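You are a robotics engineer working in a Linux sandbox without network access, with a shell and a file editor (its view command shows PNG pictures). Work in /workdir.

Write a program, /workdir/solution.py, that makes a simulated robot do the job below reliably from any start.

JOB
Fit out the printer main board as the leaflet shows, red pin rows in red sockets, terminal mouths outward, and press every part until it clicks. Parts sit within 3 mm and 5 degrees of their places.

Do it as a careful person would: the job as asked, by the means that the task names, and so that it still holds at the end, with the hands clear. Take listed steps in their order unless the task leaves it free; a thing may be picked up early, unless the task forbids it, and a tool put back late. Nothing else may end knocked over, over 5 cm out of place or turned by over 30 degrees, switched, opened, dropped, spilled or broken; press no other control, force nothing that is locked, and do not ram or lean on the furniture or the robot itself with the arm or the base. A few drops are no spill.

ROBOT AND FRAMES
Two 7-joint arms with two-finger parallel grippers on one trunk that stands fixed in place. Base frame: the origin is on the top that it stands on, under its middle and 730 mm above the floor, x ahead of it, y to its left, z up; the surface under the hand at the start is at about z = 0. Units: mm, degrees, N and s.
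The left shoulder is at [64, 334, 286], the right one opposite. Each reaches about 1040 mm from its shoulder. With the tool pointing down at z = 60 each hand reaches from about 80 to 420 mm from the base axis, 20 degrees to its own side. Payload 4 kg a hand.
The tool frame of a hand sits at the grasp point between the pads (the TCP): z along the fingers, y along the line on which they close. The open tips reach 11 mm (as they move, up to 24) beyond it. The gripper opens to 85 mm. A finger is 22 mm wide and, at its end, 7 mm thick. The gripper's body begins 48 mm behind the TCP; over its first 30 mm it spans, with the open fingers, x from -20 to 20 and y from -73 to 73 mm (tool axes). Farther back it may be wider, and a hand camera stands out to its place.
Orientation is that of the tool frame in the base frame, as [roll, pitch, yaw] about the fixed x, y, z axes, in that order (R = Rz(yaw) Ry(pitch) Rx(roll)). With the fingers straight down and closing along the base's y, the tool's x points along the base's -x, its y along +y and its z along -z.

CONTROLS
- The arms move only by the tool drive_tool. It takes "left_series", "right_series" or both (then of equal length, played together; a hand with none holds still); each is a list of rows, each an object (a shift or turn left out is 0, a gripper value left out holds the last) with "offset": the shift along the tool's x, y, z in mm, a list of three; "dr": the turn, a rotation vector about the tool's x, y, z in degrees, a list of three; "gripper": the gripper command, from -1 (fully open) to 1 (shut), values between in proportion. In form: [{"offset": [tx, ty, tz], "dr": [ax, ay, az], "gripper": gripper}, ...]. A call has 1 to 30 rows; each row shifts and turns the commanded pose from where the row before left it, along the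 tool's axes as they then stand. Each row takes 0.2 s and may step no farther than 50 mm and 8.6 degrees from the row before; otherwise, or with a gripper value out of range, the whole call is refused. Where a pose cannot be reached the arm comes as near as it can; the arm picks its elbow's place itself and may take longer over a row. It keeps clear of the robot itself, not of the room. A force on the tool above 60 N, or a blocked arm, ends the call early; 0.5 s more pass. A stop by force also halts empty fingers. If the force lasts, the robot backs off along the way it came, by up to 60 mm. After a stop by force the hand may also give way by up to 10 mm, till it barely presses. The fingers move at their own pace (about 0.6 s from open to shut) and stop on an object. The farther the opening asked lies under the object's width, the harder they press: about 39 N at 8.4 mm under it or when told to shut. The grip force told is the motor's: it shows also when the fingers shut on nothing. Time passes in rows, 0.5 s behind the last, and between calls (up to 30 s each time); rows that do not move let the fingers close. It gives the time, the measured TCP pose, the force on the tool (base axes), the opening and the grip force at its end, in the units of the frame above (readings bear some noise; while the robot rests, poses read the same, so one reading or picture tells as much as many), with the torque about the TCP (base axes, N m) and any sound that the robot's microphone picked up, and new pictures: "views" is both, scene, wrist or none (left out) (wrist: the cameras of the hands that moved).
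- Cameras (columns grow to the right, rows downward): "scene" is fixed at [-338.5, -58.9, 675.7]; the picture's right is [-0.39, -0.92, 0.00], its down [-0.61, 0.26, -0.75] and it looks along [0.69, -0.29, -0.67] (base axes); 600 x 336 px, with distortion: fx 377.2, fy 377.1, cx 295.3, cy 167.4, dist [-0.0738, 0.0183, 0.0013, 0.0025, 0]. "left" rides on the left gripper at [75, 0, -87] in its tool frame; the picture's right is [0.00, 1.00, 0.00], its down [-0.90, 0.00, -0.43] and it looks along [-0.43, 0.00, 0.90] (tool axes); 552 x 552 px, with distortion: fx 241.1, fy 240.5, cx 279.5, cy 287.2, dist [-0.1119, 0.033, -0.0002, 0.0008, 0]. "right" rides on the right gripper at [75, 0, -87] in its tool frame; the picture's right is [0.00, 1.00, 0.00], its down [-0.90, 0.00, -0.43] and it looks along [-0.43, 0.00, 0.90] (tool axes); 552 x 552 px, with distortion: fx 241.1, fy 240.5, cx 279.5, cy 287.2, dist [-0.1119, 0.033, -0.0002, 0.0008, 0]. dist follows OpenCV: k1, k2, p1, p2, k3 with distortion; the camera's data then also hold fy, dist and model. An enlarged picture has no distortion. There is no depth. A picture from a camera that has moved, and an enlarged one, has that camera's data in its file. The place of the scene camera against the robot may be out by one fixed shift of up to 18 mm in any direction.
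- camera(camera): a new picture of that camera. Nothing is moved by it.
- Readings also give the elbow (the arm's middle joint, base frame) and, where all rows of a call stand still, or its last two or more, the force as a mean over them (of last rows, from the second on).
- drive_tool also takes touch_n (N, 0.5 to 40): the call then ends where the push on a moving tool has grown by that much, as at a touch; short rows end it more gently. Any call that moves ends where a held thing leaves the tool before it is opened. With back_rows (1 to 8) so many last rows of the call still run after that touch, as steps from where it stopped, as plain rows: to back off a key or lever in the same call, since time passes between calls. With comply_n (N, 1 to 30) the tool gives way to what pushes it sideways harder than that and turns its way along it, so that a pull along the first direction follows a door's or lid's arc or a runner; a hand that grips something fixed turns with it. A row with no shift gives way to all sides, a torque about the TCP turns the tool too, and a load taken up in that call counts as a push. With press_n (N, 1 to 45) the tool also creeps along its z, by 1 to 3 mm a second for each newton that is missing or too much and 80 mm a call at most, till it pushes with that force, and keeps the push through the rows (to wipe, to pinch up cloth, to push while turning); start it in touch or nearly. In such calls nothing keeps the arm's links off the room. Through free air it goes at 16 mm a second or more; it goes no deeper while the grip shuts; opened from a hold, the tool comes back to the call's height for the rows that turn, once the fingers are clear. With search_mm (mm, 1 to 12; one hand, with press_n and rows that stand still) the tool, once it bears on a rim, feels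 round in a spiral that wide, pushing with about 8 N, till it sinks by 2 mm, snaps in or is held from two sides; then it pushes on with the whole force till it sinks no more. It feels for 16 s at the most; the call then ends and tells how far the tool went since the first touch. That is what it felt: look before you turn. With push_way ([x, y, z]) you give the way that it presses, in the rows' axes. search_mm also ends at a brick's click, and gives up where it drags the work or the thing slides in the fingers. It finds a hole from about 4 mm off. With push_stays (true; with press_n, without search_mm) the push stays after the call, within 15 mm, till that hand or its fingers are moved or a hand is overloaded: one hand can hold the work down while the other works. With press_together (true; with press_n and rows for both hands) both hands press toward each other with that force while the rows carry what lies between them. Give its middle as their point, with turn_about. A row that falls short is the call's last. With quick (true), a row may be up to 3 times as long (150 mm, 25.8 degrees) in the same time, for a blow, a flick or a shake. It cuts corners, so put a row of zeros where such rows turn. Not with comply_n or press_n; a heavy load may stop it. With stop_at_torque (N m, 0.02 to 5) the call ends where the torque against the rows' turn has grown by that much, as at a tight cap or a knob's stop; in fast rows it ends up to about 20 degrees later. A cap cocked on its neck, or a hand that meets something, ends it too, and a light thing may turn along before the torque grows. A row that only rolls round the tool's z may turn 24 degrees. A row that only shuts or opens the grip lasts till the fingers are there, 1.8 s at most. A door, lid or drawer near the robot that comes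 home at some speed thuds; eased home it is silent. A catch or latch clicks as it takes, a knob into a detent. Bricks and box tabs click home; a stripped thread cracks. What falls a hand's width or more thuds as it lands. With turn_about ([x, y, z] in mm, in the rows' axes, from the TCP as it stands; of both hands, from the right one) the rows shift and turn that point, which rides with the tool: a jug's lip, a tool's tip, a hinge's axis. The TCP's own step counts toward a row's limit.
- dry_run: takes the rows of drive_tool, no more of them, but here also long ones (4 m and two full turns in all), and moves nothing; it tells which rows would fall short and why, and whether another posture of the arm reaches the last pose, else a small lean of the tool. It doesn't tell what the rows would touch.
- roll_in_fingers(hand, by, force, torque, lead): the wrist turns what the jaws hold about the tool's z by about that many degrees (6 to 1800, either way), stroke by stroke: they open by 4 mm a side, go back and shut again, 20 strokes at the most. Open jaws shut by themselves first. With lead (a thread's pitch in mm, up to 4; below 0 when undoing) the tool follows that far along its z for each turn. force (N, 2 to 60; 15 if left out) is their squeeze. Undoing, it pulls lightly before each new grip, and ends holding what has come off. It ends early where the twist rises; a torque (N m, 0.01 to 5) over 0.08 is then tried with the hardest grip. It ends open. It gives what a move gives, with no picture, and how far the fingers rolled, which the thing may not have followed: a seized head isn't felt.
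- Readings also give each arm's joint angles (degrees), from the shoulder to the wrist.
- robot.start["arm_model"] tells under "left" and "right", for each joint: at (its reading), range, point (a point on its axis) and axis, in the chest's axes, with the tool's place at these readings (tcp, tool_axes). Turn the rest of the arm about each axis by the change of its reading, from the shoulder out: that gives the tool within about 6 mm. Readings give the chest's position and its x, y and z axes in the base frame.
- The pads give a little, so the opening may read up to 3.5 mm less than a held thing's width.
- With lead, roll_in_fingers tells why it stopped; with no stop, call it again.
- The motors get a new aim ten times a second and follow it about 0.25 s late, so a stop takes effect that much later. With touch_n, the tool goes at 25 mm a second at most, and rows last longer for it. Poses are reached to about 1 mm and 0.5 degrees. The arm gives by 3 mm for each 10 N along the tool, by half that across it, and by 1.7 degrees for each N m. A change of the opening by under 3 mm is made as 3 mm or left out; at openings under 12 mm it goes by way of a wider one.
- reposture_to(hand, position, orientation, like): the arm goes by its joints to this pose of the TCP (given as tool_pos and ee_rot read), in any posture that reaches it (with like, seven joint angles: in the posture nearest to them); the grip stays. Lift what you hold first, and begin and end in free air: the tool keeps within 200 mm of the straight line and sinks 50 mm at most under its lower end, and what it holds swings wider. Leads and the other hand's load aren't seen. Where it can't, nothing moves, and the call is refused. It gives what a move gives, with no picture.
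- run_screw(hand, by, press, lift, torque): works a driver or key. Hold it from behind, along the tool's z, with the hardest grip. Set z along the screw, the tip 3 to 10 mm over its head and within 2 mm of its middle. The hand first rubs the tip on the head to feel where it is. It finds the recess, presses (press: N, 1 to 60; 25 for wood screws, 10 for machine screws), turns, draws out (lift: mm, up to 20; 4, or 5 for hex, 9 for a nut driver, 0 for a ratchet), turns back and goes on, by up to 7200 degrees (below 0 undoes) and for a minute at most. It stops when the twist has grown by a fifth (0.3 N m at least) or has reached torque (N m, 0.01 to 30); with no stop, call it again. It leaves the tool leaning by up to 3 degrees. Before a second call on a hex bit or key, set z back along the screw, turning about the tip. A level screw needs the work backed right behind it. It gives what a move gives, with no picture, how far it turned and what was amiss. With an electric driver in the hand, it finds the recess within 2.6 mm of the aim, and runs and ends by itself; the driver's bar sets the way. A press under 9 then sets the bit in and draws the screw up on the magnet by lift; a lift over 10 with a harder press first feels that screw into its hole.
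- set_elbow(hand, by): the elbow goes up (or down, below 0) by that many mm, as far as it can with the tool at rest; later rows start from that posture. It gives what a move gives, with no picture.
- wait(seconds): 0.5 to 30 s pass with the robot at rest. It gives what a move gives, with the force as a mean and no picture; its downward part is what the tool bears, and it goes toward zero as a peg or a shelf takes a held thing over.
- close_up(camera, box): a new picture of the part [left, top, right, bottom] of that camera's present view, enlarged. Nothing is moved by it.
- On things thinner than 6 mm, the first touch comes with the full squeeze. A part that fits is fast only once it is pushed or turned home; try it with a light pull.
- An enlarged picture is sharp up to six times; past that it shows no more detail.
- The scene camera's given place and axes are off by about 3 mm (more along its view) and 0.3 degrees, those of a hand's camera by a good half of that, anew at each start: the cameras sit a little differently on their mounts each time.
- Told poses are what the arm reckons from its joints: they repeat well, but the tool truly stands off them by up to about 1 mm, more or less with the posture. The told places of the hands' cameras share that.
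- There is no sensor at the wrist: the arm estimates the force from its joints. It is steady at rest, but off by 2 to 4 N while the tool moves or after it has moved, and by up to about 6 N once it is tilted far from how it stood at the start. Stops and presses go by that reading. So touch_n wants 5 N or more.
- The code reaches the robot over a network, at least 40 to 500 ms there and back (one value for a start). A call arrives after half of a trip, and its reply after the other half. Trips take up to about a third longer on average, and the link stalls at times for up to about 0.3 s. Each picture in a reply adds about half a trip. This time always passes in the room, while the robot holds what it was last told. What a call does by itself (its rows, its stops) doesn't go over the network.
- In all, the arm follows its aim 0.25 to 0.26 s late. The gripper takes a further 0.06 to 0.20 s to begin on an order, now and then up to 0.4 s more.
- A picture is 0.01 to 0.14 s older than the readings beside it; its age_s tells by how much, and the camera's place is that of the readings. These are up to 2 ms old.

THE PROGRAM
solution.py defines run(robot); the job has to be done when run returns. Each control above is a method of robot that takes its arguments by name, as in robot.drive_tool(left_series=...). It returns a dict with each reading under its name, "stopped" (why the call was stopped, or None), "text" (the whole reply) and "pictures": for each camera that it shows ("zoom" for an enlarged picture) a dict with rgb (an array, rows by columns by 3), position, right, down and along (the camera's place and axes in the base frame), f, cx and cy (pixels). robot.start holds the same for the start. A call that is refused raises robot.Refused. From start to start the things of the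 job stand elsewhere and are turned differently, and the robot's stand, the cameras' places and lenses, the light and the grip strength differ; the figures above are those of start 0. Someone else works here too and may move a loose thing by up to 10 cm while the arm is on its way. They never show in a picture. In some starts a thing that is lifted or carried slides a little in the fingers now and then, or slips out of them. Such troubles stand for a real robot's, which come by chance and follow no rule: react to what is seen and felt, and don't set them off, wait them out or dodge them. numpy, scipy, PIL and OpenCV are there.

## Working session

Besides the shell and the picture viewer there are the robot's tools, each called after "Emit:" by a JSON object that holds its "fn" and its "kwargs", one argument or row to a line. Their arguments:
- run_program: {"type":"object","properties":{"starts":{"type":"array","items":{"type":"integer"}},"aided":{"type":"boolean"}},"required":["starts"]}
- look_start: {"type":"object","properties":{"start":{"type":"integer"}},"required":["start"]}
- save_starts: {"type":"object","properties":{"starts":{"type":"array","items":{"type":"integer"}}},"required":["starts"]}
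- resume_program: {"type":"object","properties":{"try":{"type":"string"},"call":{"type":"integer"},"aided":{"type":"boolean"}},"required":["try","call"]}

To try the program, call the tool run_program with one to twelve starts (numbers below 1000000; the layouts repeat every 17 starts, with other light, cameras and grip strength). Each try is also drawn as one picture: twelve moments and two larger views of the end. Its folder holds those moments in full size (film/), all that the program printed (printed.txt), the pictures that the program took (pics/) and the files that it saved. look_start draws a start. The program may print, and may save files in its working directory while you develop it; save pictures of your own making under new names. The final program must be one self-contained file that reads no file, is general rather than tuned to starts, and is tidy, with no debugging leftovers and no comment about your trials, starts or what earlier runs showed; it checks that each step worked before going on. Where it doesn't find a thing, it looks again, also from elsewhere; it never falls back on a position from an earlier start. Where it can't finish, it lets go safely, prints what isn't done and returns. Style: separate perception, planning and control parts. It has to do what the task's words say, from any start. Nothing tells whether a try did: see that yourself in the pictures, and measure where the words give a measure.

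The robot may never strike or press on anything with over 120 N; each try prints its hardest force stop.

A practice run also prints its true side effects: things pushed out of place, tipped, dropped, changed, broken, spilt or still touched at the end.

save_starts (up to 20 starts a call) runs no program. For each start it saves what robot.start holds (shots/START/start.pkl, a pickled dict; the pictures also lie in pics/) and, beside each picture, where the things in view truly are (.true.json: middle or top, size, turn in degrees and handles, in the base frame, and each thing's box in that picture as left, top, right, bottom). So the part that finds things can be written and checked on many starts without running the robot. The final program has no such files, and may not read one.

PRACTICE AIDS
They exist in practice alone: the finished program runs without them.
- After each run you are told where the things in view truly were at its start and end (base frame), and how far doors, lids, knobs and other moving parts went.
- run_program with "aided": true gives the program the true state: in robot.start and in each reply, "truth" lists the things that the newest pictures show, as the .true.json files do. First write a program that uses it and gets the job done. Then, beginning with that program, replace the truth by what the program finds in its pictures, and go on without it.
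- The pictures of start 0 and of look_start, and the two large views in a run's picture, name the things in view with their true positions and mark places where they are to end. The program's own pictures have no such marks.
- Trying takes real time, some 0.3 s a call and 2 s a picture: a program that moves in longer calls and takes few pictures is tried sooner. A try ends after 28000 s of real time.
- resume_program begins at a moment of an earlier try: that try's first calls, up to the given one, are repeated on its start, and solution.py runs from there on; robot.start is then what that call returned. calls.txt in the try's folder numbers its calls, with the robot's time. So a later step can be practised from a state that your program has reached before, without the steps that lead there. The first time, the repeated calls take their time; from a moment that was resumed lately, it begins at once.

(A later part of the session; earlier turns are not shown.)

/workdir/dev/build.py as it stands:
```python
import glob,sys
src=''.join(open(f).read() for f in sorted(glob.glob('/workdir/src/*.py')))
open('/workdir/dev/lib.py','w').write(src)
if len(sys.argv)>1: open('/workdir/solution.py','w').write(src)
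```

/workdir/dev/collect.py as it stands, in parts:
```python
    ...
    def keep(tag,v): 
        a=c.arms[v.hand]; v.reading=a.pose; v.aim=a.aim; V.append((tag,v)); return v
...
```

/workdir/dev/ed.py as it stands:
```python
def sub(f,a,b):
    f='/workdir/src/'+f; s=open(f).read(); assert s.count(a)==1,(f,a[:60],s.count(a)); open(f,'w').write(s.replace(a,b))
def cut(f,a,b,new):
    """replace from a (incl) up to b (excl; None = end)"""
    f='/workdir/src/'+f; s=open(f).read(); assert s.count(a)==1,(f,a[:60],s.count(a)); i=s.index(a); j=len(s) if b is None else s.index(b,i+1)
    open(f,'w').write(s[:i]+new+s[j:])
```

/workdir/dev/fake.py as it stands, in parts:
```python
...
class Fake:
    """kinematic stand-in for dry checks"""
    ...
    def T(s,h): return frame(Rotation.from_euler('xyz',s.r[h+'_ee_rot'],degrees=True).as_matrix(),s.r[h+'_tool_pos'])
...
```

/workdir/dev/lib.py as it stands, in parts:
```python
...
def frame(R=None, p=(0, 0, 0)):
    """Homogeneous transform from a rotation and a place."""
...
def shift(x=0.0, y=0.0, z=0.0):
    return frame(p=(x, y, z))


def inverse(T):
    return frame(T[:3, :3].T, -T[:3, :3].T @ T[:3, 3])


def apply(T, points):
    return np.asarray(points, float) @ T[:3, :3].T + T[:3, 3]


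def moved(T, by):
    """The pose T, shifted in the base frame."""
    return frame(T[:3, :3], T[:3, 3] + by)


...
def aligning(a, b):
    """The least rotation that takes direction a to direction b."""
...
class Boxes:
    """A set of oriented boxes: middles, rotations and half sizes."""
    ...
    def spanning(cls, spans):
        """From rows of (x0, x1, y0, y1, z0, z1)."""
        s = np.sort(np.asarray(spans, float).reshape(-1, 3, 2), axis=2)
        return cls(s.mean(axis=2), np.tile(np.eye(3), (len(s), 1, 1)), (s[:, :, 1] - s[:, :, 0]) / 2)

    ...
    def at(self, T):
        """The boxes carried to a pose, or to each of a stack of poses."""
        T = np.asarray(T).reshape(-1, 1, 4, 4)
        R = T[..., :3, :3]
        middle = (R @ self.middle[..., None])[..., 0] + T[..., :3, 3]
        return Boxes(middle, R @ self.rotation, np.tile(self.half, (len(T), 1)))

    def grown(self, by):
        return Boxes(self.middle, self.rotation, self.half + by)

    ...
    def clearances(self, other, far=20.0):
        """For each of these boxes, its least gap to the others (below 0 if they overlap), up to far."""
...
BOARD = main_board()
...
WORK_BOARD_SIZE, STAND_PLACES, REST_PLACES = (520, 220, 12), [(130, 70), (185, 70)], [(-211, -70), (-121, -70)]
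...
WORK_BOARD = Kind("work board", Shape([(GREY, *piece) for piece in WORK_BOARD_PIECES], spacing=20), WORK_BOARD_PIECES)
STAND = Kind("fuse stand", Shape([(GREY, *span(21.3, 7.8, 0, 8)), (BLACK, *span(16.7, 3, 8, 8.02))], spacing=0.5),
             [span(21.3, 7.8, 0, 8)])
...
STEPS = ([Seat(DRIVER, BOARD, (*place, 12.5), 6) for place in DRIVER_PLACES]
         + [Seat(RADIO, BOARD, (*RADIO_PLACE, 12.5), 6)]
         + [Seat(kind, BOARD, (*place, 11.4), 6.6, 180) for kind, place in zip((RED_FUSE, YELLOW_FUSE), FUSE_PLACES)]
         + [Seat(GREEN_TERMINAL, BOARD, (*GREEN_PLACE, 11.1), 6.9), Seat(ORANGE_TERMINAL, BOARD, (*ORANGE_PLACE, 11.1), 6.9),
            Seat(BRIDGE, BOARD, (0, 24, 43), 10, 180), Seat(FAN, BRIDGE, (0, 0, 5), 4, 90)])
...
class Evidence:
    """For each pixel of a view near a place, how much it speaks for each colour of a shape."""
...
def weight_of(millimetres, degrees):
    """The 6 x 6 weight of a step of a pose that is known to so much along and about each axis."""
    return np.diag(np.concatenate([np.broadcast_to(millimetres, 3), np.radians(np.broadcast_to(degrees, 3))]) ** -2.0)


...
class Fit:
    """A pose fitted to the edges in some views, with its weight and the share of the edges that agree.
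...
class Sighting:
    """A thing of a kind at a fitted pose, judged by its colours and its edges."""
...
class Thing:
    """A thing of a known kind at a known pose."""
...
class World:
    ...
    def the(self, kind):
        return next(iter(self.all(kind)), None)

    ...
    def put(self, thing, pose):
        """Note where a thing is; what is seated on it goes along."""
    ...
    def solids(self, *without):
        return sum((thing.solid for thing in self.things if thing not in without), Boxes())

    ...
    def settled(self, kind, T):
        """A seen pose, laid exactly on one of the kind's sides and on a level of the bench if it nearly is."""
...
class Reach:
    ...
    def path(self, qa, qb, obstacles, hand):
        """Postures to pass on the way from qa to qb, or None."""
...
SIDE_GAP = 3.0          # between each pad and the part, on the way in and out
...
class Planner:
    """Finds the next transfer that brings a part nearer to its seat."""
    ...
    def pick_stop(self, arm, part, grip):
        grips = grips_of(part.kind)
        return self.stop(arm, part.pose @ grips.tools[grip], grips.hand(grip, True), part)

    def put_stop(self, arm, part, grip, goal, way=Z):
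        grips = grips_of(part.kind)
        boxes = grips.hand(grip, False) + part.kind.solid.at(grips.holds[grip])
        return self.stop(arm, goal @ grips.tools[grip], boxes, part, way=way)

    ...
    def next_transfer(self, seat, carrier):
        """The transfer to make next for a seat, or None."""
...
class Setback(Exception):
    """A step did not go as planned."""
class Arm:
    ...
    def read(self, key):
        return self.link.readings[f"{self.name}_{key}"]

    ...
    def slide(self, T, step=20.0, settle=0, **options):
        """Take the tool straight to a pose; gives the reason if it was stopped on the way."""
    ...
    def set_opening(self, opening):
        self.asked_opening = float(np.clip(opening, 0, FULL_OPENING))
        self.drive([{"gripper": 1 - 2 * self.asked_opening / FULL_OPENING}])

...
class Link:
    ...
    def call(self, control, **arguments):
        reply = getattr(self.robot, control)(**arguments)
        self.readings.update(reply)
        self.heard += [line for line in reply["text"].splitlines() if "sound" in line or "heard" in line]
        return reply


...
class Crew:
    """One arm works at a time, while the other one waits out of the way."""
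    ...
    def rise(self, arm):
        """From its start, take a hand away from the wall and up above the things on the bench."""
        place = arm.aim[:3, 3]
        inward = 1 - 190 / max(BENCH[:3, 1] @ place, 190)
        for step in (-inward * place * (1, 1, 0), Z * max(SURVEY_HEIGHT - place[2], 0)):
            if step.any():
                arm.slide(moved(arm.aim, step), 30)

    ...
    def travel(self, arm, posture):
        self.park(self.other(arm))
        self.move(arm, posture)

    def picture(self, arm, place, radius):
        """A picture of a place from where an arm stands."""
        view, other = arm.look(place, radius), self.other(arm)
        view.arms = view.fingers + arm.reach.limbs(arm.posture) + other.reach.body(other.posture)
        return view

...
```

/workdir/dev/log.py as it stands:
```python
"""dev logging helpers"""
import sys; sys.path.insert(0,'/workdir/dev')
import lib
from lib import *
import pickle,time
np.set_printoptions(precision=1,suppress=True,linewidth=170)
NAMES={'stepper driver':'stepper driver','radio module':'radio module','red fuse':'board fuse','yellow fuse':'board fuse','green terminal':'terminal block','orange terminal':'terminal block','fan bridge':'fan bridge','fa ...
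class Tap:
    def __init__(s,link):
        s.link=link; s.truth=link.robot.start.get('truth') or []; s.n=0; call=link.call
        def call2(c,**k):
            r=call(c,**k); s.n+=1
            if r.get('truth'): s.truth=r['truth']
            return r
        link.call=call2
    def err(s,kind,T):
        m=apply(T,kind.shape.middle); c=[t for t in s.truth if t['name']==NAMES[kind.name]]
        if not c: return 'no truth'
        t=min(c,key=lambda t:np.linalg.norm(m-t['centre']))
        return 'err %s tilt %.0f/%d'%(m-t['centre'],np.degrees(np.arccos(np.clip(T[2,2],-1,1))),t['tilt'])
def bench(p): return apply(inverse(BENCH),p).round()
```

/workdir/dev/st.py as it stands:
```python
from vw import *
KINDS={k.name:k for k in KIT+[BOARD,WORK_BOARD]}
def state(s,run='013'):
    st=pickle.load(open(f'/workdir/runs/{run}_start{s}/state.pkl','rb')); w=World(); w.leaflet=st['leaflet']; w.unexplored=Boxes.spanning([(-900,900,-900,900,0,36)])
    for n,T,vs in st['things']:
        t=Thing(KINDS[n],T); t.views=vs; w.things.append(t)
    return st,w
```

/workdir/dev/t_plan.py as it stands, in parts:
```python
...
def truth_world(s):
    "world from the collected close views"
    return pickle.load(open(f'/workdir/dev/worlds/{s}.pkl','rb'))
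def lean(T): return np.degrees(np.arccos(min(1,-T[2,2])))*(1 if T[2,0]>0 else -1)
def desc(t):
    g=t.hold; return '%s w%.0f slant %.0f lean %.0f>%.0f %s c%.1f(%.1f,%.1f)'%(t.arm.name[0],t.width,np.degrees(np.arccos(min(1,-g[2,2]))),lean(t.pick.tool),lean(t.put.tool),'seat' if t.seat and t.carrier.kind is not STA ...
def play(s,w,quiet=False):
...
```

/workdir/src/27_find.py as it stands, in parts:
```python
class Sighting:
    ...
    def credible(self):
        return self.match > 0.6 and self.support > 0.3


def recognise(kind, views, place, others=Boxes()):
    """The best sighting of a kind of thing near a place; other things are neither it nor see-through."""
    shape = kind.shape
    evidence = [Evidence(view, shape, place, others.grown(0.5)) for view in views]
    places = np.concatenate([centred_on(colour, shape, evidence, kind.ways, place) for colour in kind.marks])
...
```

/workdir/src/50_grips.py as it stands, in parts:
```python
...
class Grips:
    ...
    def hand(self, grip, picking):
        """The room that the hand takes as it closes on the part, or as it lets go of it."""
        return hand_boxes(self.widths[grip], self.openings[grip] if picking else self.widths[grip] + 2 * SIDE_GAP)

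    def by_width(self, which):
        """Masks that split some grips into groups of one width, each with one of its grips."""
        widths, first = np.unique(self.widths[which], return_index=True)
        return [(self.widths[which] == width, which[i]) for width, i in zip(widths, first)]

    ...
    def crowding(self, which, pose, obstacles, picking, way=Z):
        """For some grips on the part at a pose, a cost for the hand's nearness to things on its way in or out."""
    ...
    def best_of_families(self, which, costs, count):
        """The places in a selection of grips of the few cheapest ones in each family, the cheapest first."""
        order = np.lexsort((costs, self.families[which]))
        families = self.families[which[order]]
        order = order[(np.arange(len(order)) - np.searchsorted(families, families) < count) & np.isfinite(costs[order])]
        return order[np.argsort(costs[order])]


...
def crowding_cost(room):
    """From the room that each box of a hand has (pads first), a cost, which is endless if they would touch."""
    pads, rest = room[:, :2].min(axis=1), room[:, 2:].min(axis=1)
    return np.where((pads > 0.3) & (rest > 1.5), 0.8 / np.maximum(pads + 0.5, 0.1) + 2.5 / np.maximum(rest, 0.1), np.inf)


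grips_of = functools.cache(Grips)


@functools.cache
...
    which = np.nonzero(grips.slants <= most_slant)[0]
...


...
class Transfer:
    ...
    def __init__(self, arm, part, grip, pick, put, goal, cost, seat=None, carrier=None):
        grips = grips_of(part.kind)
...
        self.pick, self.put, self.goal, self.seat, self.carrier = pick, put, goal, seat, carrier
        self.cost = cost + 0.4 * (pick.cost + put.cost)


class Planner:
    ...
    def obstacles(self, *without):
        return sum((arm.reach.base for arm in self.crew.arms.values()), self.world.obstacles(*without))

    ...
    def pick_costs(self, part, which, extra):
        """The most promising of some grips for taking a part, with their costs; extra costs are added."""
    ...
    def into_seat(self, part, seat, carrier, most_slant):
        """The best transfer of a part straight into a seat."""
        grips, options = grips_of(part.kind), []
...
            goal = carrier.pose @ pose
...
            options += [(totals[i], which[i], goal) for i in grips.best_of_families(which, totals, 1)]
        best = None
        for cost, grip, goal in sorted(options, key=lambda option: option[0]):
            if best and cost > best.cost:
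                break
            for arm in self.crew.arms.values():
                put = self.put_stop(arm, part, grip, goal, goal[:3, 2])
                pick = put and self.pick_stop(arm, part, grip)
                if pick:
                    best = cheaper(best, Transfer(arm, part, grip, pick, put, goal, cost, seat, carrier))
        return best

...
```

```bash
cd /workdir && cat > /tmp/e1.py <<'EOF'
import sys; sys.path.insert(0,'/workdir/dev')
from ed import *
sub('50_grips.py','''        self.arm, self.part, self.hold, self.width = arm, part, grips.holds[grip], grips.widths[grip]
''','''        self.arm, self.part = arm, part
        self.hold, self.width, self.opening = grips.holds[grip], grips.widths[grip], grips.openings[grip]
''')
sub('50_grips.py','''grips_of = functools.cache(Grips)
''','''grips_of = functools.cache(Grips)


@functools.cache
def seat_grips(seat, pose_index, most_slant):
    """The grips whose pads stay clear of the bare carrier and its level when a part is in a seat, and their costs."""
    grips, pose = grips_of(seat.kind), seat.poses[pose_index]
    which = np.nonzero(grips.slants <= most_slant)[0]
    solid = seat.carrier.solid.grown(0.8) + Boxes.spanning([(-200, 200, -200, 200, -20, 0)])
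    room = np.full((len(which), 3), 6.0)
    for some, grip in grips.by_width(which):
        room[some, :2] = grips.hand(grip, False)[:2].at(pose @ grips.tools[which[some]]).clearances(solid, 6).reshape(-1, 2)
    costs = crowding_cost(room) + (grips.slants[which] / 16) ** 2 + 0.5 * (grips.slants[which] > 0)
    return which[np.isfinite(costs)], costs[np.isfinite(costs)]
''')
cut('50_grips.py','''        which = np.nonzero(grips.slants <= most_slant)[0]
        over_rim''','''        best = None
        for cost, grip, goal in''','''        for index, pose in enumerate(seat.poses):
            goal = carrier.pose @ pose
            which, costs = self.pick_costs(part, *seat_grips(seat, index, most_slant))
            totals = costs + grips.crowding(which, goal, self.obstacles(part, carrier), False, goal[:3, 2])
            options += [(totals[i], which[i], goal) for i in grips.best_of_families(which, totals, 1)]
''')
EOF
python3 /tmp/e1.py && python3 dev/build.py && cd dev && export OMP_NUM_THREADS=1 && python3 t_plan.py 0
```

```text
0 stepper  t0 l w9 slant 0 lean -0>-0 seat c1.9(0.0,0.0) 1.5s
0 stepper  t0 l w13 slant 0 lean -0>-0 seat c2.2(0.5,0.0) 0.7s
0 stepper  t104 l w20 slant 68 lean -37>60 [180  22] c8.7(0.0,0.8) 1.3s | t0 l w13 slant 0 lean 0>-0 seat c2.0(0.0,0.0) 0.6s
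0 stepper  t104 l w20 slant 112 lean 8>8 [175  11] c4.8(0.0,0.0) 4.1s | t104 r w20 slant 60 lean -44>56 [161  81] c8.5(0.0,0.0) 0.8s | t0 l w13 slant 0 lean 0>-0 seat c2.0(0.0,0.0) 0.6s
0 stepper  t180 r w15 slant 135 lean 45>-28 [590 -23] c6.4(2.2,0.0) 1.9s | t107 r w15 slant 105 lean 2>2 [570   2] c3.5(0.3,0.0) 1.7s | t107 r w15 slant 60 lean -47>56 [219  81] c7.4(0.0,0.3) 0.6s | t0 l w13 slant 0 lean -0>-0 seat c2.0(0.0,0.0) 0.6s
0 radio mo t0 l w34 slant 8 lean -8>-7 seat c3.8(0.0,0.0) 0.7s
0 red fuse t87 l w19 slant 45 lean 42>34 [112  16] c7.9(0.1,0.0) 1.3s | t87 l w19 slant 30 lean 57>-30 seat c10.6(0.0,0.0) 0.2s
0 yellow f t87 l w19 slant 82 lean -4>-0 [205  29] c4.7(0.0,0.0) 1.5s | t87 l w19 slant 82 lean -4>-0 [205  29] c4.8(0.0,0.0) 0.8s | t87 l w19 slant 82 lean -4>-0 [205  29] c4.8(0.0,0.0) 0.7s | t87 l w19 slant 82 lean -4>-0 [205  29] c4.8(0.0,0.0) 0.8s | t87 l w19 slant 82 lean -4>-0 [205  29] c4.8(0.0,0.0) 0.8s
0 green te t90 r w24 slant 45 lean 45>-45 [120  21] c4.1(0.3,0.0) 1.0s | t0 l w13 slant 0 lean -0>-0 seat c3.1(0.0,0.0) 0.4s
0 orange t t90 l w14 slant 75 lean -15>67 [121   2] c8.9(0.0,0.0) 0.9s | t0 l w13 slant 0 lean -0>-0 seat c2.1(0.0,0.0) 0.4s
0 fan brid t0 l w48 slant 0 lean -0>-0 seat c1.9(0.0,0.0) 0.5s
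0 fan t24 r w40 slant 23 lean -35>-22 seat c5.7(1.2,0.0) 3.5s
0 transfers 25 time 28
```

```bash
cd /workdir/dev && cat > t5.py <<'EOF'
from t_plan import *
st,w=state(0); w.things+=[Thing(STAND,w.the(WORK_BOARD).pose@shift(*p,12)) for p in STAND_PLACES]
c=Crew(Fake(0),w); p=Planner(c)
for kind in (RED_FUSE,YELLOW_FUSE):
  part=w.the(kind); g=grips_of(kind)
  for seat,car in ((STAND_SEATS[kind],w.all(STAND)[0]),([s for s in STEPS if s.kind is kind][0],w.the(BOARD))):
    wh,co=seat_grips(seat,0,90); print(kind.name,car.kind.name,'seat grips',len(wh),{float(s):int((g.slants[wh]==s).sum()) for s in np.unique(g.slants[wh])})
    wh,co=p.pick_costs(part,wh,co); print(' pick',{float(s):round(co[g.slants[wh]==s].min(),1) for s in np.unique(g.slants[wh])})
    for pose in seat.poses:
        goal=car.pose@pose; tot=co+g.crowding(wh,goal,p.obstacles(part,car),False)
        for i in g.best_of_families(wh,tot,1):
            print('   ',g.slants[wh[i]],g.widths[wh[i]],round(tot[i],1),round(g.costs[wh[i]],1),'lean %.0f'%lean(goal@g.tools[wh[i]]),[(bool(p.pick_stop(a,part,wh[i])),bool(p.put_stop(a,part,wh[i],goal))) for a in c.arms.values()])
EOF
export OMP_NUM_THREADS=1; python3 t5.py
```

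```text
red fuse fuse stand seat grips 9470 {0.0: 610, 7.5: 1080, 15.0: 1040, 22.5: 980, 30.0: 912, 37.5: 900, 45.0: 724, 52.5: 704, 60.0: 584, 67.5: 540, 75.0: 484, 82.5: 464, 90.0: 448}
 pick {37.5: np.float64(11.2), 45.0: np.float64(13.1), 52.5: np.float64(16.4), 60.0: np.float64(21.2), 82.5: np.float64(30.9), 90.0: np.float64(35.5)}
red fuse main board seat grips 7912 {0.0: 552, 7.5: 932, 15.0: 864, 22.5: 786, 30.0: 722, 37.5: 714, 45.0: 594, 52.5: 598, 60.0: 502, 67.5: 468, 75.0: 420, 82.5: 404, 90.0: 356}
 pick {37.5: np.float64(11.2), 45.0: np.float64(13.3), 52.5: np.float64(16.7), 60.0: np.float64(21.2), 82.5: np.float64(31.5), 90.0: np.float64(35.7)}
    37.5 19.0 11.8 3.2 lean -37 [(True, True), (True, True)]
    45.0 19.0 13.8 2.6 lean -45 [(True, True), (False, True)]
    45.0 19.0 14.5 2.6 lean 45 [(True, True), (False, True)]
    52.5 19.0 17.2 3.4 lean 52 [(False, False), (False, False)]
    52.5 19.0 17.3 3.4 lean -52 [(False, False), (False, False)]
yellow fuse fuse stand seat grips 9470 {0.0: 610, 7.5: 1080, 15.0: 1040, 22.5: 980, 30.0: 912, 37.5: 900, 45.0: 724, 52.5: 704, 60.0: 584, 67.5: 540, 75.0: 484, 82.5: 464, 90.0: 448}
 pick {60.0: np.float64(21.1), 67.5: np.float64(21.9), 75.0: np.float64(26.0), 82.5: np.float64(30.4), 90.0: np.float64(35.5)}
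yellow fuse main board seat grips 7790 {0.0: 552, 7.5: 922, 15.0: 842, 22.5: 756, 30.0: 700, 37.5: 696, 45.0: 582, 52.5: 590, 60.0: 502, 67.5: 468, 75.0: 420, 82.5: 404, 90.0: 356}
 pick {60.0: np.float64(21.2), 67.5: np.float64(22.0), 75.0: np.float64(26.1), 82.5: np.float64(30.5), 90.0: np.float64(35.7)}
```

```bash
cd /workdir/dev && cat > t5.py <<'EOF'
from t_plan import *
st,w=state(0); w.things+=[Thing(STAND,w.the(WORK_BOARD).pose@shift(*p,12)) for p in STAND_PLACES]
c=Crew(Fake(0),w); p=Planner(c)
kind=RED_FUSE; part=w.the(kind); g=grips_of(kind); seat,car=STAND_SEATS[kind],w.all(STAND)[0]
wh,co=seat_grips(seat,0,90); wh,co=p.pick_costs(part,wh,co)
for pose in seat.poses:
  goal=car.pose@pose; print(apply(inverse(BENCH),goal[:3,3]))
  for i in g.best_of_families(wh,co,1)[:3]:
    b=g.hand(wh[i],False).at(goal@g.tools[wh[i]])
    print(g.slants[wh[i]],[(t.kind.name,b.clearances(t.solid).min().round(1)) for t in w.things if b.clearances(t.solid).min()<8],b.clearances(w.leaflet).round(), b.clearances(w.room).min())
print([(t.kind.name,apply(inverse(BENCH),t.middle).round()) for t in w.things])
EOF
export OMP_NUM_THREADS=1; python3 t5.py
```

```text
[480.   71.   14.5]
37.5 [('work board', np.float64(4.8)), ('fuse stand', np.float64(4.6))] [ 20.  20.  20.  20.  20.  20.  20.  20.  20.  20.  -2.   8.  20. -44. -34.] 16.82154526448814
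45.0 [('work board', np.float64(3.2)), ('fuse stand', np.float64(3.3))] [ 20.  20.  20.  20.  20.  20.  20.  20.  20.  18. -37. -27.  20. -42. -56.] 15.20050506338834
45.0 [('work board', np.float64(3.2)), ('fuse stand', np.float64(3.3))] [ 20.  20.  20.  20.  20.  20.  20.  20.  20.  18. -37. -27. -18.  20.  20.] 15.20050506338832
[480.   71.   14.5]
37.5 [('work board', np.float64(4.8)), ('main board', np.float64(-5.7)), ('fuse stand', np.float64(4.6))] [20. 20. 20. 20. 20. 20. 20. 20. 20. 20. 20. 20. 20. 20. 20.] 16.821545264488144
45.0 [('work board', np.float64(3.2)), ('main board', np.float64(-5.7)), ('green terminal', np.float64(3.0)), ('fuse stand', np.float64(3.3))] [20. 20. 20. 20. 20. 20. 20. 20. 20. 20. 20. 20. 20. 20. 20.] 15.20050506338834
45.0 [('work board', np.float64(3.2)), ('main board', np.float64(-5.7)), ('fuse stand', np.float64(3.3))] [20. 20. 20. 20. 20. 20. 20. 20. 20. 20. 20. 20. 20. 20. 20.] 15.200505063388313
[('work board', array([350.,   1.,  11.])), ('main board', array([361.,  11.,  39.])), ('fan bridge', array([185., -69.,  25.])), ('radio module', array([93., 55., 19.])), ('stepper driver', array([108., 131.,  11.])), ('stepper driver', array([162., 137.,   7.])), ('stepper driver', array([ 167., -118.,   11.])), ('stepper driver', array([216., 105.,  19.])), ('stepper driver', array([225.,  71.,  23.])), ('yellow fuse', array([354., 108.,  14.])), ('fan', array([ 440., -119.,   15.])), ('orange terminal', array([476.,   3.,  18.])), ('green terminal', array([486., -58.,  18.])), ('red fuse', array([386., -96.,  14.])), ('fuse stand', array([480.,  71.,  16.])), ('fuse stand', array([535.,  71.,  16.]))]
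```

```bash
cd /workdir && cat > src/80_handler.py <<'EOF'


# ======================================================================
# Control: handling one part
# ======================================================================

GUARD = 9.0             # newtons that end a move which should touch nothing
TOUCH = 6.0             # newtons that tell a touch


def along_axes(R, weight):
    """A pose's weight, given along some axes, in the base frame."""
    both = np.kron(np.eye(2), R)
    return both @ weight @ both.T


class Handler:
    """Carries out transfers, and checks each of their steps."""

    def __init__(self, crew):
        self.crew, self.world = crew, crew.world

    def sight(self, thing, T, view, weight, reaches):
        """A thing as one view shows it, if it is near the pose T."""
        others = self.world.solids(thing, self.world.the(WORK_BOARD))
        fit = Fit(thing.kind.shape, T, [view], reaches, others, (T, weight))
        return Sighting(thing.kind, fit, [Evidence(view, thing.kind.shape, apply(T, thing.kind.shape.middle), others.grown(0.5))])

    def confirm(self, thing, view):
        """Refresh the pose of a thing that lies still."""
        seen = self.sight(thing, thing.pose, view, weight_of((2, 2, 0.6), (1, 1, 4)), (2.5, 1.5, 0.8, 0.4))
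        if not seen.credible:
            raise Setback(f"the {thing.kind.name} is not where it was")
        self.world.put(thing, seen.pose)

    def measure_hold(self, arm, view):
        """Refresh the pose in which the fingers hold their part."""
        weight = along_axes(view.tool[:3, :3], weight_of((1.5, 0.5, 0.8), (1, 5, 1)))
        seen = self.sight(arm.held, view.tool @ arm.hold, view, weight, (2, 1.2, 0.7, 0.4))
        if not seen.credible:
            raise Setback(f"the {arm.held.kind.name} is not in the fingers as it should be")
        arm.hold, arm.held.pose = inverse(view.tool) @ seen.pose, seen.pose

    def take(self, transfer):
        arm, part = transfer.arm, transfer.part
        arm.set_opening(transfer.opening)
        self.crew.travel(arm, transfer.pick.posture)
        self.confirm(part, self.crew.picture(arm, part.middle, part.kind.shape.radius + 14))
        tool = part.pose @ inverse(transfer.hold)
        hover = moved(tool, transfer.pick.hover[:3, 3] - transfer.pick.tool[:3, 3])
        arm.slide(hover)
        arm.slide(tool, 5, touch_n=GUARD)
        arm.set_opening(0)
        hold = inverse(arm.pose) @ part.pose
        arm.held, arm.hold = part, frame(transfer.hold[:3, :3], hold[:3, 3] * (1, 0, 1))
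        arm.slide(hover, 10)
        if abs(arm.opening - transfer.width + 1) > 3:
            raise Setback(f"the fingers did not close on the {part.kind.name}")
        self.measure_hold(arm, self.crew.picture(arm, apply(arm.pose @ arm.hold, part.kind.shape.middle), part.kind.shape.radius + 8))

    def release(self, arm, hover):
        part = arm.held
        part.pose = arm.pose @ arm.hold
        arm.set_opening(arm.opening + 2 * SIDE_GAP + 1)
        arm.held = None
        arm.slide(hover, 10)

    def set_down(self, transfer):
        arm, part = transfer.arm, transfer.part
        self.crew.travel(arm, transfer.put.posture)
        self.measure_hold(arm, self.crew.picture(arm, apply(arm.pose @ arm.hold, part.kind.shape.middle), part.kind.shape.radius + 8))
        tool = transfer.goal @ inverse(arm.hold)
        hover = moved(tool, transfer.put.hover[:3, 3] - transfer.put.tool[:3, 3])
        arm.slide(hover)
        if not arm.slide(moved(tool, 4 * Z), 5, touch_n=GUARD):
            arm.slide(moved(tool, -5 * Z), 1, touch_n=TOUCH)
        self.release(arm, hover)
        middle = part.middle
        up = max((part.pose[:3, :3] @ rest for rest in part.kind.rests), key=lambda way: way[2])
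        part.pose = self.world.settled(part.kind, frame(p=middle) @ frame(aligning(up, Z)) @ frame(p=-middle) @ part.pose)
        self.confirm(part, self.crew.picture(arm, part.middle, part.kind.shape.radius + 14))
EOF
cat >> dev/log.py <<'EOF'
class Trace:
    """writes every call to trace.txt"""
    def __init__(s,crew,name='trace.txt'):
        s.f=open(name,'w'); link=crew.link; call=link.call; s.n=0; s.crew=crew; s.t0=time.time(); s.texts=open('texts.txt','w')
        def call2(c,**k):
            r=call(c,**k); s.n+=1
            h=k.get('hand') or k.get('camera') or ('left' if 'left_series' in k else 'right')
            rows=k.get(h+'_series'); what=''
            if rows: what='%d rows %s g%s'%(len(rows),np.round(np.sum([x.get('offset',[0,0,0]) for x in rows],axis=0),2),[round(x['gripper'],2) for x in rows if 'gripper' in x])
            opts={a:b for a,b in k.items() if a not in('left_series','right_series','hand','position','orientation','like','camera')}
            R=link.readings
            s.f.write('%d t%.1f r%.0f %s %s %s %s -> p%s F%s gap %.1f %s\n'%(s.n,R['t'],time.time()-s.t0,c[:9],h[0],what,opts or '',np.array(R[h+'_tool_pos']),np.array(R[h+'_contact_force']),R[h+'_finger_gap'],'' if c=='close_up' else r.get('stopped') or ''))
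            extra={a:b for a,b in r.items() if not a.startswith(('left','right','chest')) and a not in('t','text','pictures','stopped','truth')}
            if extra: s.f.write('    %s\n'%extra)
            s.texts.write('--- %d\n%s\n'%(s.n,r['text'])); s.f.flush(); s.texts.flush()
            return r
        link.call=call2
    def say(s,*a): s.f.write('  # '+' '.join(str(x) for x in a)+'\n'); s.f.flush()
def pose6(T): return '%s %s'%(np.round(T[:3,3],2).tolist(),np.round(Rotation.from_matrix(T[:3,:3]).as_rotvec(degrees=True),1).tolist())
def restore(robot,s,run='013'):
    from st import state
    st,w=state(s,run); w.things+=[Thing(STAND,w.the(WORK_BOARD).pose@shift(*p,12)) for p in STAND_PLACES]
    c=Crew(robot,w)
    for h,a in c.arms.items(): a.mount_error,a.offsets=st['arms'][h]; a.aim=a.pose
    return w,c
EOF
python3 dev/build.py
cat > solution.py <<'EOF'
import sys; sys.path.insert(0,'/workdir/dev')
from log import *
from t_plan import desc
def run(robot):
    w,c=restore(robot,0); tr=Trace(c); tap=Tap(c.link); p=Planner(c); h=Handler(c); keep=[]
    sight=h.sight
    def sight2(thing,T,view,weight,reaches):
        r=sight(thing,T,view,weight,reaches); keep.append((tr.n,thing.kind.name,T,view,r.pose))
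        tr.say('sight',thing.kind.name,'m %.2f s %.2f'%(r.match,r.support),'step',pose6(inverse(T)@r.pose),tap.err(thing.kind,r.pose)); return r
    h.sight=sight2
    for a in c.arms.values(): Scout; c.rise(a)
    board=w.the(BOARD)
    try:
      for k,(seat,off) in enumerate(((STEPS[0],0),(STEPS[1],2.0),(STEPS[5],0))):
        t=p.next_transfer(seat,board); tr.say(desc(t)); arm,part=t.arm,t.part
        h.take(t); tr.say('hold',pose6(arm.hold),'planned',pose6(t.hold))
        c.travel(arm,t.put.posture)
        local=inverse(board.pose)@t.goal
        def look(r):
            part.pose=arm.pose@arm.hold
            v=c.picture(arm,(part.middle+apply(board.pose,local[:3,3]))/2,r); h.measure_hold(arm,v); h.confirm(board,v)
            tr.say('rel',pose6(inverse(board.pose@local)@part.pose),'hold',pose6(arm.hold))
        def tool(z,dx=0): return board.pose@local@shift(dx,0,z)@inverse(arm.hold)
        def rel(): tr.say('by reading',pose6(inverse(board.pose@local)@arm.pose@arm.hold))
        look(60)
        arm.slide(tool(seat.depth+12),10); arm.slide(tool(seat.depth+3),3,touch_n=GUARD); look(40)
        def settle(T):
            arm.slide(T,3); rel()
            for i in range(3):
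                e=(T[:3,3]-arm.pose[:3,3])*(1,1,0)
                if np.linalg.norm(e)<0.25: break
                arm.slide(moved(arm.aim,e)); rel()
        settle(tool(seat.depth+3,off))
        arm.slide(moved(arm.aim,-(seat.depth+6)*Z),1,touch_n=TOUCH); rel(); look(40)
        if off:
            arm.slide(moved(arm.aim,3*Z),3); settle(tool(seat.depth+3,0.8))
            arm.slide(moved(arm.aim,-(seat.depth+6)*Z),1,touch_n=TOUCH); rel(); look(40)
        for i in range(9):
            arm.slide(moved(arm.aim,-2.5*Z),1.3); rel()
            if np.linalg.norm(arm.force)>42: break
        look(40)
        arm.slide(moved(arm.pose,0*Z),3); rel()
        h.release(arm,moved(arm.pose,35*Z)); part.pose=board.pose@local; part.seat=seat
        v=c.picture(arm,part.middle,35); h.confirm(board,v); h.confirm(part,v); tr.say('final',pose6(inverse(board.pose@local)@part.pose))
    except Setback as e: print('setback',e)
    for x in keep: x[3].__dict__.pop('smooth',None)
    pickle.dump(keep,open('keep.pkl','wb')); print(round(time.process_time()),time.time()-tr.t0)
EOF
```

```text
(no output)
```

Emit:
{"fn": "run_program", "kwargs": {
  "starts": [0],
  "aided": true
}}

```text
start 0: the program ran to its end; ended at 25 s after 17 calls; force stops 0; side effects: main driver3 is still touched; picture: runs/015_start0/film.png
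truly, at the start (base frame, mm): printer main board middle [263.0, -249.0, 39.0], turned -45.0 degrees; stepper driver middle [228.0, -79.0, 19.0], turned -162.0 degrees; stepper driver middle [211.0, -18.0, 7.0], turned -24.0 degrees; stepper driver middle [209.0, -110.0, 23.0], turned -45.0 degrees; stepper driver middle [35.0, -202.0, 11.0], turned 105.0 degrees; stepper driver middle [169.0, 15.0, 11.0], turned 43.0 degrees; radio module middle [105.0, -28.0, 19.0], turned -9.0 degrees; board fuse middle [205.0, -341.0, 14.0], turned -173.0 degrees; board fuse middle [327.0, -176.0, 14.0], turned 143.0 degrees; terminal block middle [303.0, -386.0, 19.0], turned 43.0 degrees; terminal block middle [339.0, -335.0, 19.0], turned -79.0 degrees; fan bridge middle [81.0, -180.0, 26.0], turned -45.0 degrees; driver fan middle [227.0, -397.0, 15.0], turned -52.0 degrees; main board leaflet middle [470.0, -93.0, 133.0], turned -50.0 degrees; small work board middle [247.0, -247.0, 11.0], turned -45.0 degrees
truly, at the end (base frame, mm): printer main board middle [263.0, -249.0, 39.0], turned -45.0 degrees; stepper driver middle [228.0, -79.0, 19.0], turned -162.0 degrees; stepper driver middle [211.0, -18.0, 7.0], turned -24.0 degrees; stepper driver middle [246.0, -198.0, 45.0], turned -45.0 degrees; stepper driver middle [35.0, -202.0, 11.0], turned 105.0 degrees; stepper driver middle [169.0, 15.0, 11.0], turned 43.0 degrees; radio module middle [105.0, -28.0, 19.0], turned -9.0 degrees; board fuse middle [205.0, -342.0, 14.0], turned -173.0 degrees; board fuse middle [327.0, -176.0, 14.0], turned 143.0 degrees; terminal block middle [303.0, -386.0, 19.0], turned 43.0 degrees; terminal block middle [339.0, -335.0, 19.0], turned -79.0 degrees; fan bridge middle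 [81.0, -180.0, 26.0], turned -45.0 degrees; driver fan middle [227.0, -397.0, 15.0], turned -52.0 degrees; small work board middle [247.0, -247.0, 11.0], turned -45.0 degrees; main board leaflet middle [470.0, -93.0, 133.0], turned -50.0 degrees
setback the stepper driver is not in the fingers as it should be
4 71.48627781867981
```

```bash
cd /workdir && cat runs/015_start0/trace.txt; sed -n 1,60p runs/015_start0/texts.txt | cut -c1-600; ls runs/015_start0/pics
```

```text
1 t1.7 r4 drive_too l 5 rows [130.82  21.97   0.  ] g[]  -> p[322.6 -53.8 359.6] F[ 1.4 -1.1  0.7] gap 85.2 
  # l w9 slant 0 lean -0>-0 seat c1.9(0.0,0.0)
2 t5.4 r12 drive_too l 1 rows [0 0 0] g[0.5]  -> p[323.1 -53.8 359.3] F[ 1.  -1.   0.4] gap 20.8 
3 t8.0 r18 reposture r   -> p[ 259.9 -660.8  339.4] F[ 0.4 -0.6 -1.3] gap 85.2 
4 t11.9 r25 reposture l   -> p[ 209.5 -108.9   80. ] F[ 0.  -1.3 -0.3] gap 20.8 
5 t11.9 r26 close_up l  {'box': [232, 248, 324, 340]} -> p[ 209.5 -108.9   80. ] F[ 0.  -1.3 -0.3] gap 20.8 
    {'5.93 times; it has an f, cx and cy of its own': ''}
  # sight stepper driver m 0.82 s 0.82 step [-0.88, 0.04, 0.07] [0.3, -0.1, -0.0] err [-0.88  1.56  0.07] tilt 0/0
6 t13.2 r29 drive_too l 1 rows [ 0.24  0.94 -0.08] g[]  -> p[ 208.7 -108.6   80.1] F[-0.3 -1.3 -0.7] gap 20.8 
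7 t15.1 r33 drive_too l 6 rows [ 0.18  0.05 30.  ] g[] {'touch_n': 9.0} -> p[ 208.8 -108.9   50.3] F[-0.2  0.   0.7] gap 20.8 
8 t16.2 r36 drive_too l 1 rows [0 0 0] g[1.0]  -> p[ 209.1 -108.7   50.2] F[-0.1  0.   0.7] gap 9.2 
9 t17.4 r41 drive_too l 3 rows [ -0.18  -0.05 -30.  ] g[]  -> p[ 209.  -108.5   80.2] F[-0.2  1.2 -1.1] gap 9.2 
10 t17.4 r43 close_up l  {'box': [233, 272, 325, 364]} -> p[ 209.  -108.5   80.2] F[-0.2  1.2 -1.1] gap 9.2 
    {'5.90 times; it has an f, cx and cy of its own': ''}
  # sight stepper driver m 0.86 s 0.74 step [0.02, -0.02, 0.01] [-0.2, -1.1, 0.2] err [0.04 0.56 0.1 ] tilt 1/2
  # hold [0.37, -0.02, 38.14] [-126.5, 127.1, 1.4] planned [0.0, 0.0, 38.4] [127.3, -127.3, -0.0]
11 t18.9 r47 reposture l   -> p[ 209.8 -109.1  110.9] F[ 0.8 -0.7 -0.5] gap 9.2 
12 t20.8 r54 reposture l   -> p[ 246.8 -197.4  132.7] F[-0.8  1.3 -1.1] gap 9.2 
13 t21.9 r57 reposture l   -> p[ 247.1 -197.6  102.5] F[-0.1  0.   0.1] gap 9.2 
14 t21.9 r59 close_up l  {'box': [191, 209, 368, 386]} -> p[ 247.1 -197.6  102.5] F[-0.1  0.   0.1] gap 9.2 
    {'3.01 times; it has an f, cx and cy of its own': ''}
  # sight stepper driver m 0.75 s 0.73 step [0.04, -0.12, -0.05] [-0.3, -0.9, 0.2] err [-0.05  0.61 -0.26] tilt 2/1
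  # sight main board m 0.86 s 0.52 step [-0.23, -0.24, 0.15] [0.0, 0.0, 0.2] err [-0.12  0.97 -0.35] tilt 0/0
  # rel [0.52, -0.24, 40.03] [-0.5, -1.7, 0.1] hold [0.49, -0.07, 38.19] [-126.0, 127.0, 2.7]
15 t23.6 r65 drive_too l 3 rows [ 0.27 -1.26 22.03] g[]  -> p[ 247.5 -198.3   81. ] F[0.7 1.4 0.3] gap 9.2 
16 t25.1 r70 drive_too l 4 rows [ 0.07 -0.31  8.99] g[] {'touch_n': 9.0} -> p[ 247.6 -197.7   71.9] F[ 0.6 -0.1  0.1] gap 9.2 
17 t25.1 r71 close_up l  {'box': [213, 243, 345, 374]} -> p[ 247.6 -197.7   71.9] F[ 0.6 -0.1  0.1] gap 9.2 
    {'4.08 times; it has an f, cx and cy of its own': ''}
  # sight stepper driver m 0.46 s 0.68 step [-0.06, -0.0, -0.02] [-0.1, -0.3, -0.1] err [-0.32  1.35 -0.17] tilt 0/1
--- 1
t: 1.7
left_tool_pos: [322.6, -53.8, 359.6]
left_ee_rot: [-179.9, 0.2, -179.9]
left_contact_force: [1.4, -1.1, 0.7]
left_torque: [0.36, 0.16, -0.23]
left_finger_gap: 85.2
left_finger_force: 0.1
left_joint angles: [53.6, 21.0, -3.0, 70.9, 1.2, 88.0, 123.5]
left_elbow: [153.9, 212.0, 678.9]
right_tool_pos: [377.7, -573.0, 350.5]
right_ee_rot: [-179.9, 0.0, -180.0]
right_contact_force: [0.0, 0.0, 0.0]
right_torque: [0.02, 0.03, 0.01]
right_finger_gap: 85.2
right_finger_force: 0.2
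right_joint angles: [-21.0, 12.1, 21.2, 85.4, -4.3, 83.3, -137.7]
right_elbow: [142.1, -367.9, 697.1]
left joints allow a turn about the tool's z of: [60.0, -340.0]
chest position: [-0.1, 0.2, 285.8]
chest axes: [[1.0, 0.0, 0.0], [0.0, 1.0, 0.0], [0.0, 0.0, 1.0]]
--- 2
t: 5.4
left_tool_pos: [323.1, -53.8, 359.3]
left_ee_rot: [180.0, 0.0, -179.9]
left_contact_force: [1.0, -1.0, 0.4]
left_mean force: [0.98, -0.95, 0.36]
left_torque: [0.31, 0.13, -0.19]
left_finger_gap: 20.8
left_finger_force: 0.1
left_joint angles: [53.5, 21.2, -3.0, 70.6, 1.1, 88.2, 123.6]
left_elbow: [154.0, 211.0, 678.0]
right_tool_pos: [377.7, -573.0, 350.6]
right_ee_rot: [-179.9, 0.1, -180.0]
right_contact_force: [0.0, 0.0, 0.0]
right_mean force: [0.05, 0.02, -0.01]
right_torque: [0.02, 0.01, 0.01]
right_finger_gap: 85.2
right_finger_force: 0.1
right_joint angles: [-21.0, 12.0, 21.2, 85.4, -4.3, 83.3, -137.7]
right_elbow: [142.1, -367.9, 697.1]
left joints allow a turn about the tool's z of: [60.0, -340.0]
chest position: [-0.1, 0.2, 285.8]
chest axes: [[1.0, 0.0, 0.0], [0.0, 1.0, 0.0], [0.0, 0.0, 1.0]]
--- 3
t: 8.0
left_tool_pos: [323.0, -53.9, 359.2]
left_ee_rot: [180.0, 0.0, -179.9]
left_contact_force: [1.0, -0.9, 0.3]
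left_torque: [0.3, 0.11, -0.19]
left_finger_gap: 20.8
left_finger_force: 0.1
left_joint angles: [53.5, 21.2, -3.0, 70.7, 1.1, 88.2, 123.6]
left_elbow: [154.0, 211.0, 678.0]
right_tool_pos: [259.9, -660.8, 339.4]
right_ee_rot: [179.8, -0.1, 135.1]
right_contact_force: [0.4, -0.6, -1.3]
right_torque: [0.19, 0.11, 0.07]
right_finger_gap: 85.2
right_finger_force: 0.0
000_left.json
000_left.png
000_right.json
000_right.png
000_scene.json
000_scene.png
007_zoom.json
007_zoom.png
013_zoom.json
013_zoom.png
017_zoom.json
017_zoom.png
021_zoom.json
021_zoom.png
```

```bash
cd /workdir && python3 -c "
import cv2,numpy as np
ims=[cv2.imread(f'runs/015_start0/pics/{n}_zoom.png') for n in ('007','013','017','021')]
print([i.shape for i in ims])
ims=[cv2.resize(i,(550,550)) for i in ims]
cv2.imwrite('v/a.png',np.vstack([np.hstack(ims[:2]),np.hstack(ims[2:])]))"
```

```text
[(552, 552, 3), (552, 552, 3), (552, 552, 3), (552, 552, 3)]
```

View /workdir/v/a.png

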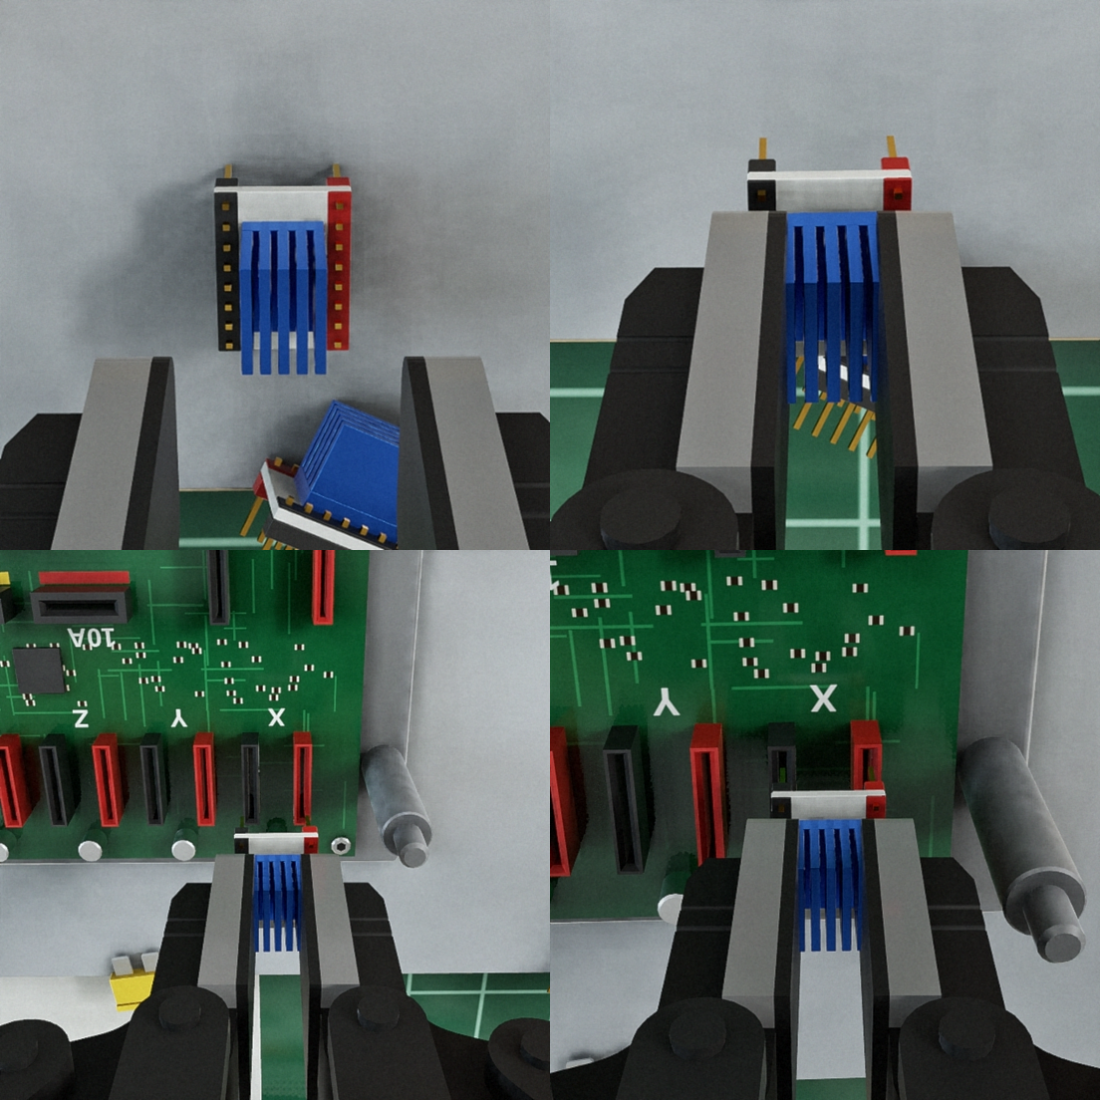

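```bash
cd /workdir && cat > /tmp/e1.py <<'EOF'
import sys; sys.path.insert(0,'/workdir/dev')
from ed import *
sub('27_find.py','''        return self.match > 0.6 and self.support > 0.3
''','''        return self.match > 0.6 and self.support > 0.3

    @property
    def as_expected(self):
        """Less proof is needed for a thing that is where it should be."""
        return self.support > 0.25 and self.match > 0.35 and self.match + self.support > 0.85
''')
s=open('/workdir/src/80_handler.py').read().replace('not seen.credible','not seen.as_expected'); open('/workdir/src/80_handler.py','w').write(s)
sub('80_handler.py','''seen = self.sight(arm.held, view.tool @ arm.hold, view''','''seen = self.sight(arm.held, view.tool @ arm.grasp, view''')
sub('80_handler.py','''        arm.held, arm.hold = part, frame(transfer.hold[:3, :3], hold[:3, 3] * (1, 0, 1))
''','''        arm.held = part
        arm.hold = arm.grasp = frame(aligning(hold[:3, :3] @ transfer.hold[1, :3], Y) @ hold[:3, :3], hold[:3, 3] * (1, 0, 1))
''')
EOF
python3 /tmp/e1.py && python3 dev/build.py
```

```text
(no output)
```

Emit:
{"fn": "run_program", "kwargs": {
  "starts": [0],
  "aided": true
}}

```text
start 0: the program ran to its end; ended at 33 s after 23 calls; force stops 0; side effects: main driver3 is still touched; picture: runs/016_start0/film.png
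truly, at the start (base frame, mm): printer main board middle [263.0, -249.0, 39.0], turned -45.0 degrees; stepper driver middle [228.0, -79.0, 19.0], turned -162.0 degrees; stepper driver middle [211.0, -18.0, 7.0], turned -24.0 degrees; stepper driver middle [209.0, -110.0, 23.0], turned -45.0 degrees; stepper driver middle [35.0, -202.0, 11.0], turned 105.0 degrees; stepper driver middle [169.0, 15.0, 11.0], turned 43.0 degrees; radio module middle [105.0, -28.0, 19.0], turned -9.0 degrees; board fuse middle [205.0, -341.0, 14.0], turned -173.0 degrees; board fuse middle [327.0, -176.0, 14.0], turned 143.0 degrees; terminal block middle [303.0, -386.0, 19.0], turned 43.0 degrees; terminal block middle [339.0, -335.0, 19.0], turned -79.0 degrees; fan bridge middle [81.0, -180.0, 26.0], turned -45.0 degrees; driver fan middle [227.0, -397.0, 15.0], turned -52.0 degrees; main board leaflet middle [470.0, -93.0, 133.0], turned -50.0 degrees; small work board middle [247.0, -247.0, 11.0], turned -45.0 degrees
truly, at the end (base frame, mm): printer main board middle [263.0, -249.0, 39.0], turned -45.0 degrees; stepper driver middle [228.0, -79.0, 19.0], turned -162.0 degrees; stepper driver middle [211.0, -18.0, 7.0], turned -24.0 degrees; stepper driver middle [246.0, -198.0, 37.0], turned -45.0 degrees; stepper driver middle [35.0, -202.0, 11.0], turned 105.0 degrees; stepper driver middle [169.0, 15.0, 11.0], turned 43.0 degrees; radio module middle [105.0, -28.0, 19.0], turned -9.0 degrees; board fuse middle [205.0, -342.0, 14.0], turned -173.0 degrees; board fuse middle [327.0, -176.0, 14.0], turned 143.0 degrees; terminal block middle [303.0, -386.0, 19.0], turned 43.0 degrees; terminal block middle [339.0, -335.0, 19.0], turned -79.0 degrees; fan bridge middle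 [81.0, -180.0, 26.0], turned -45.0 degrees; driver fan middle [227.0, -397.0, 15.0], turned -52.0 degrees; small work board middle [247.0, -247.0, 11.0], turned -45.0 degrees; main board leaflet middle [470.0, -93.0, 133.0], turned -50.0 degrees
setback the stepper driver is not in the fingers as it should be
4 92.9974102973938
```

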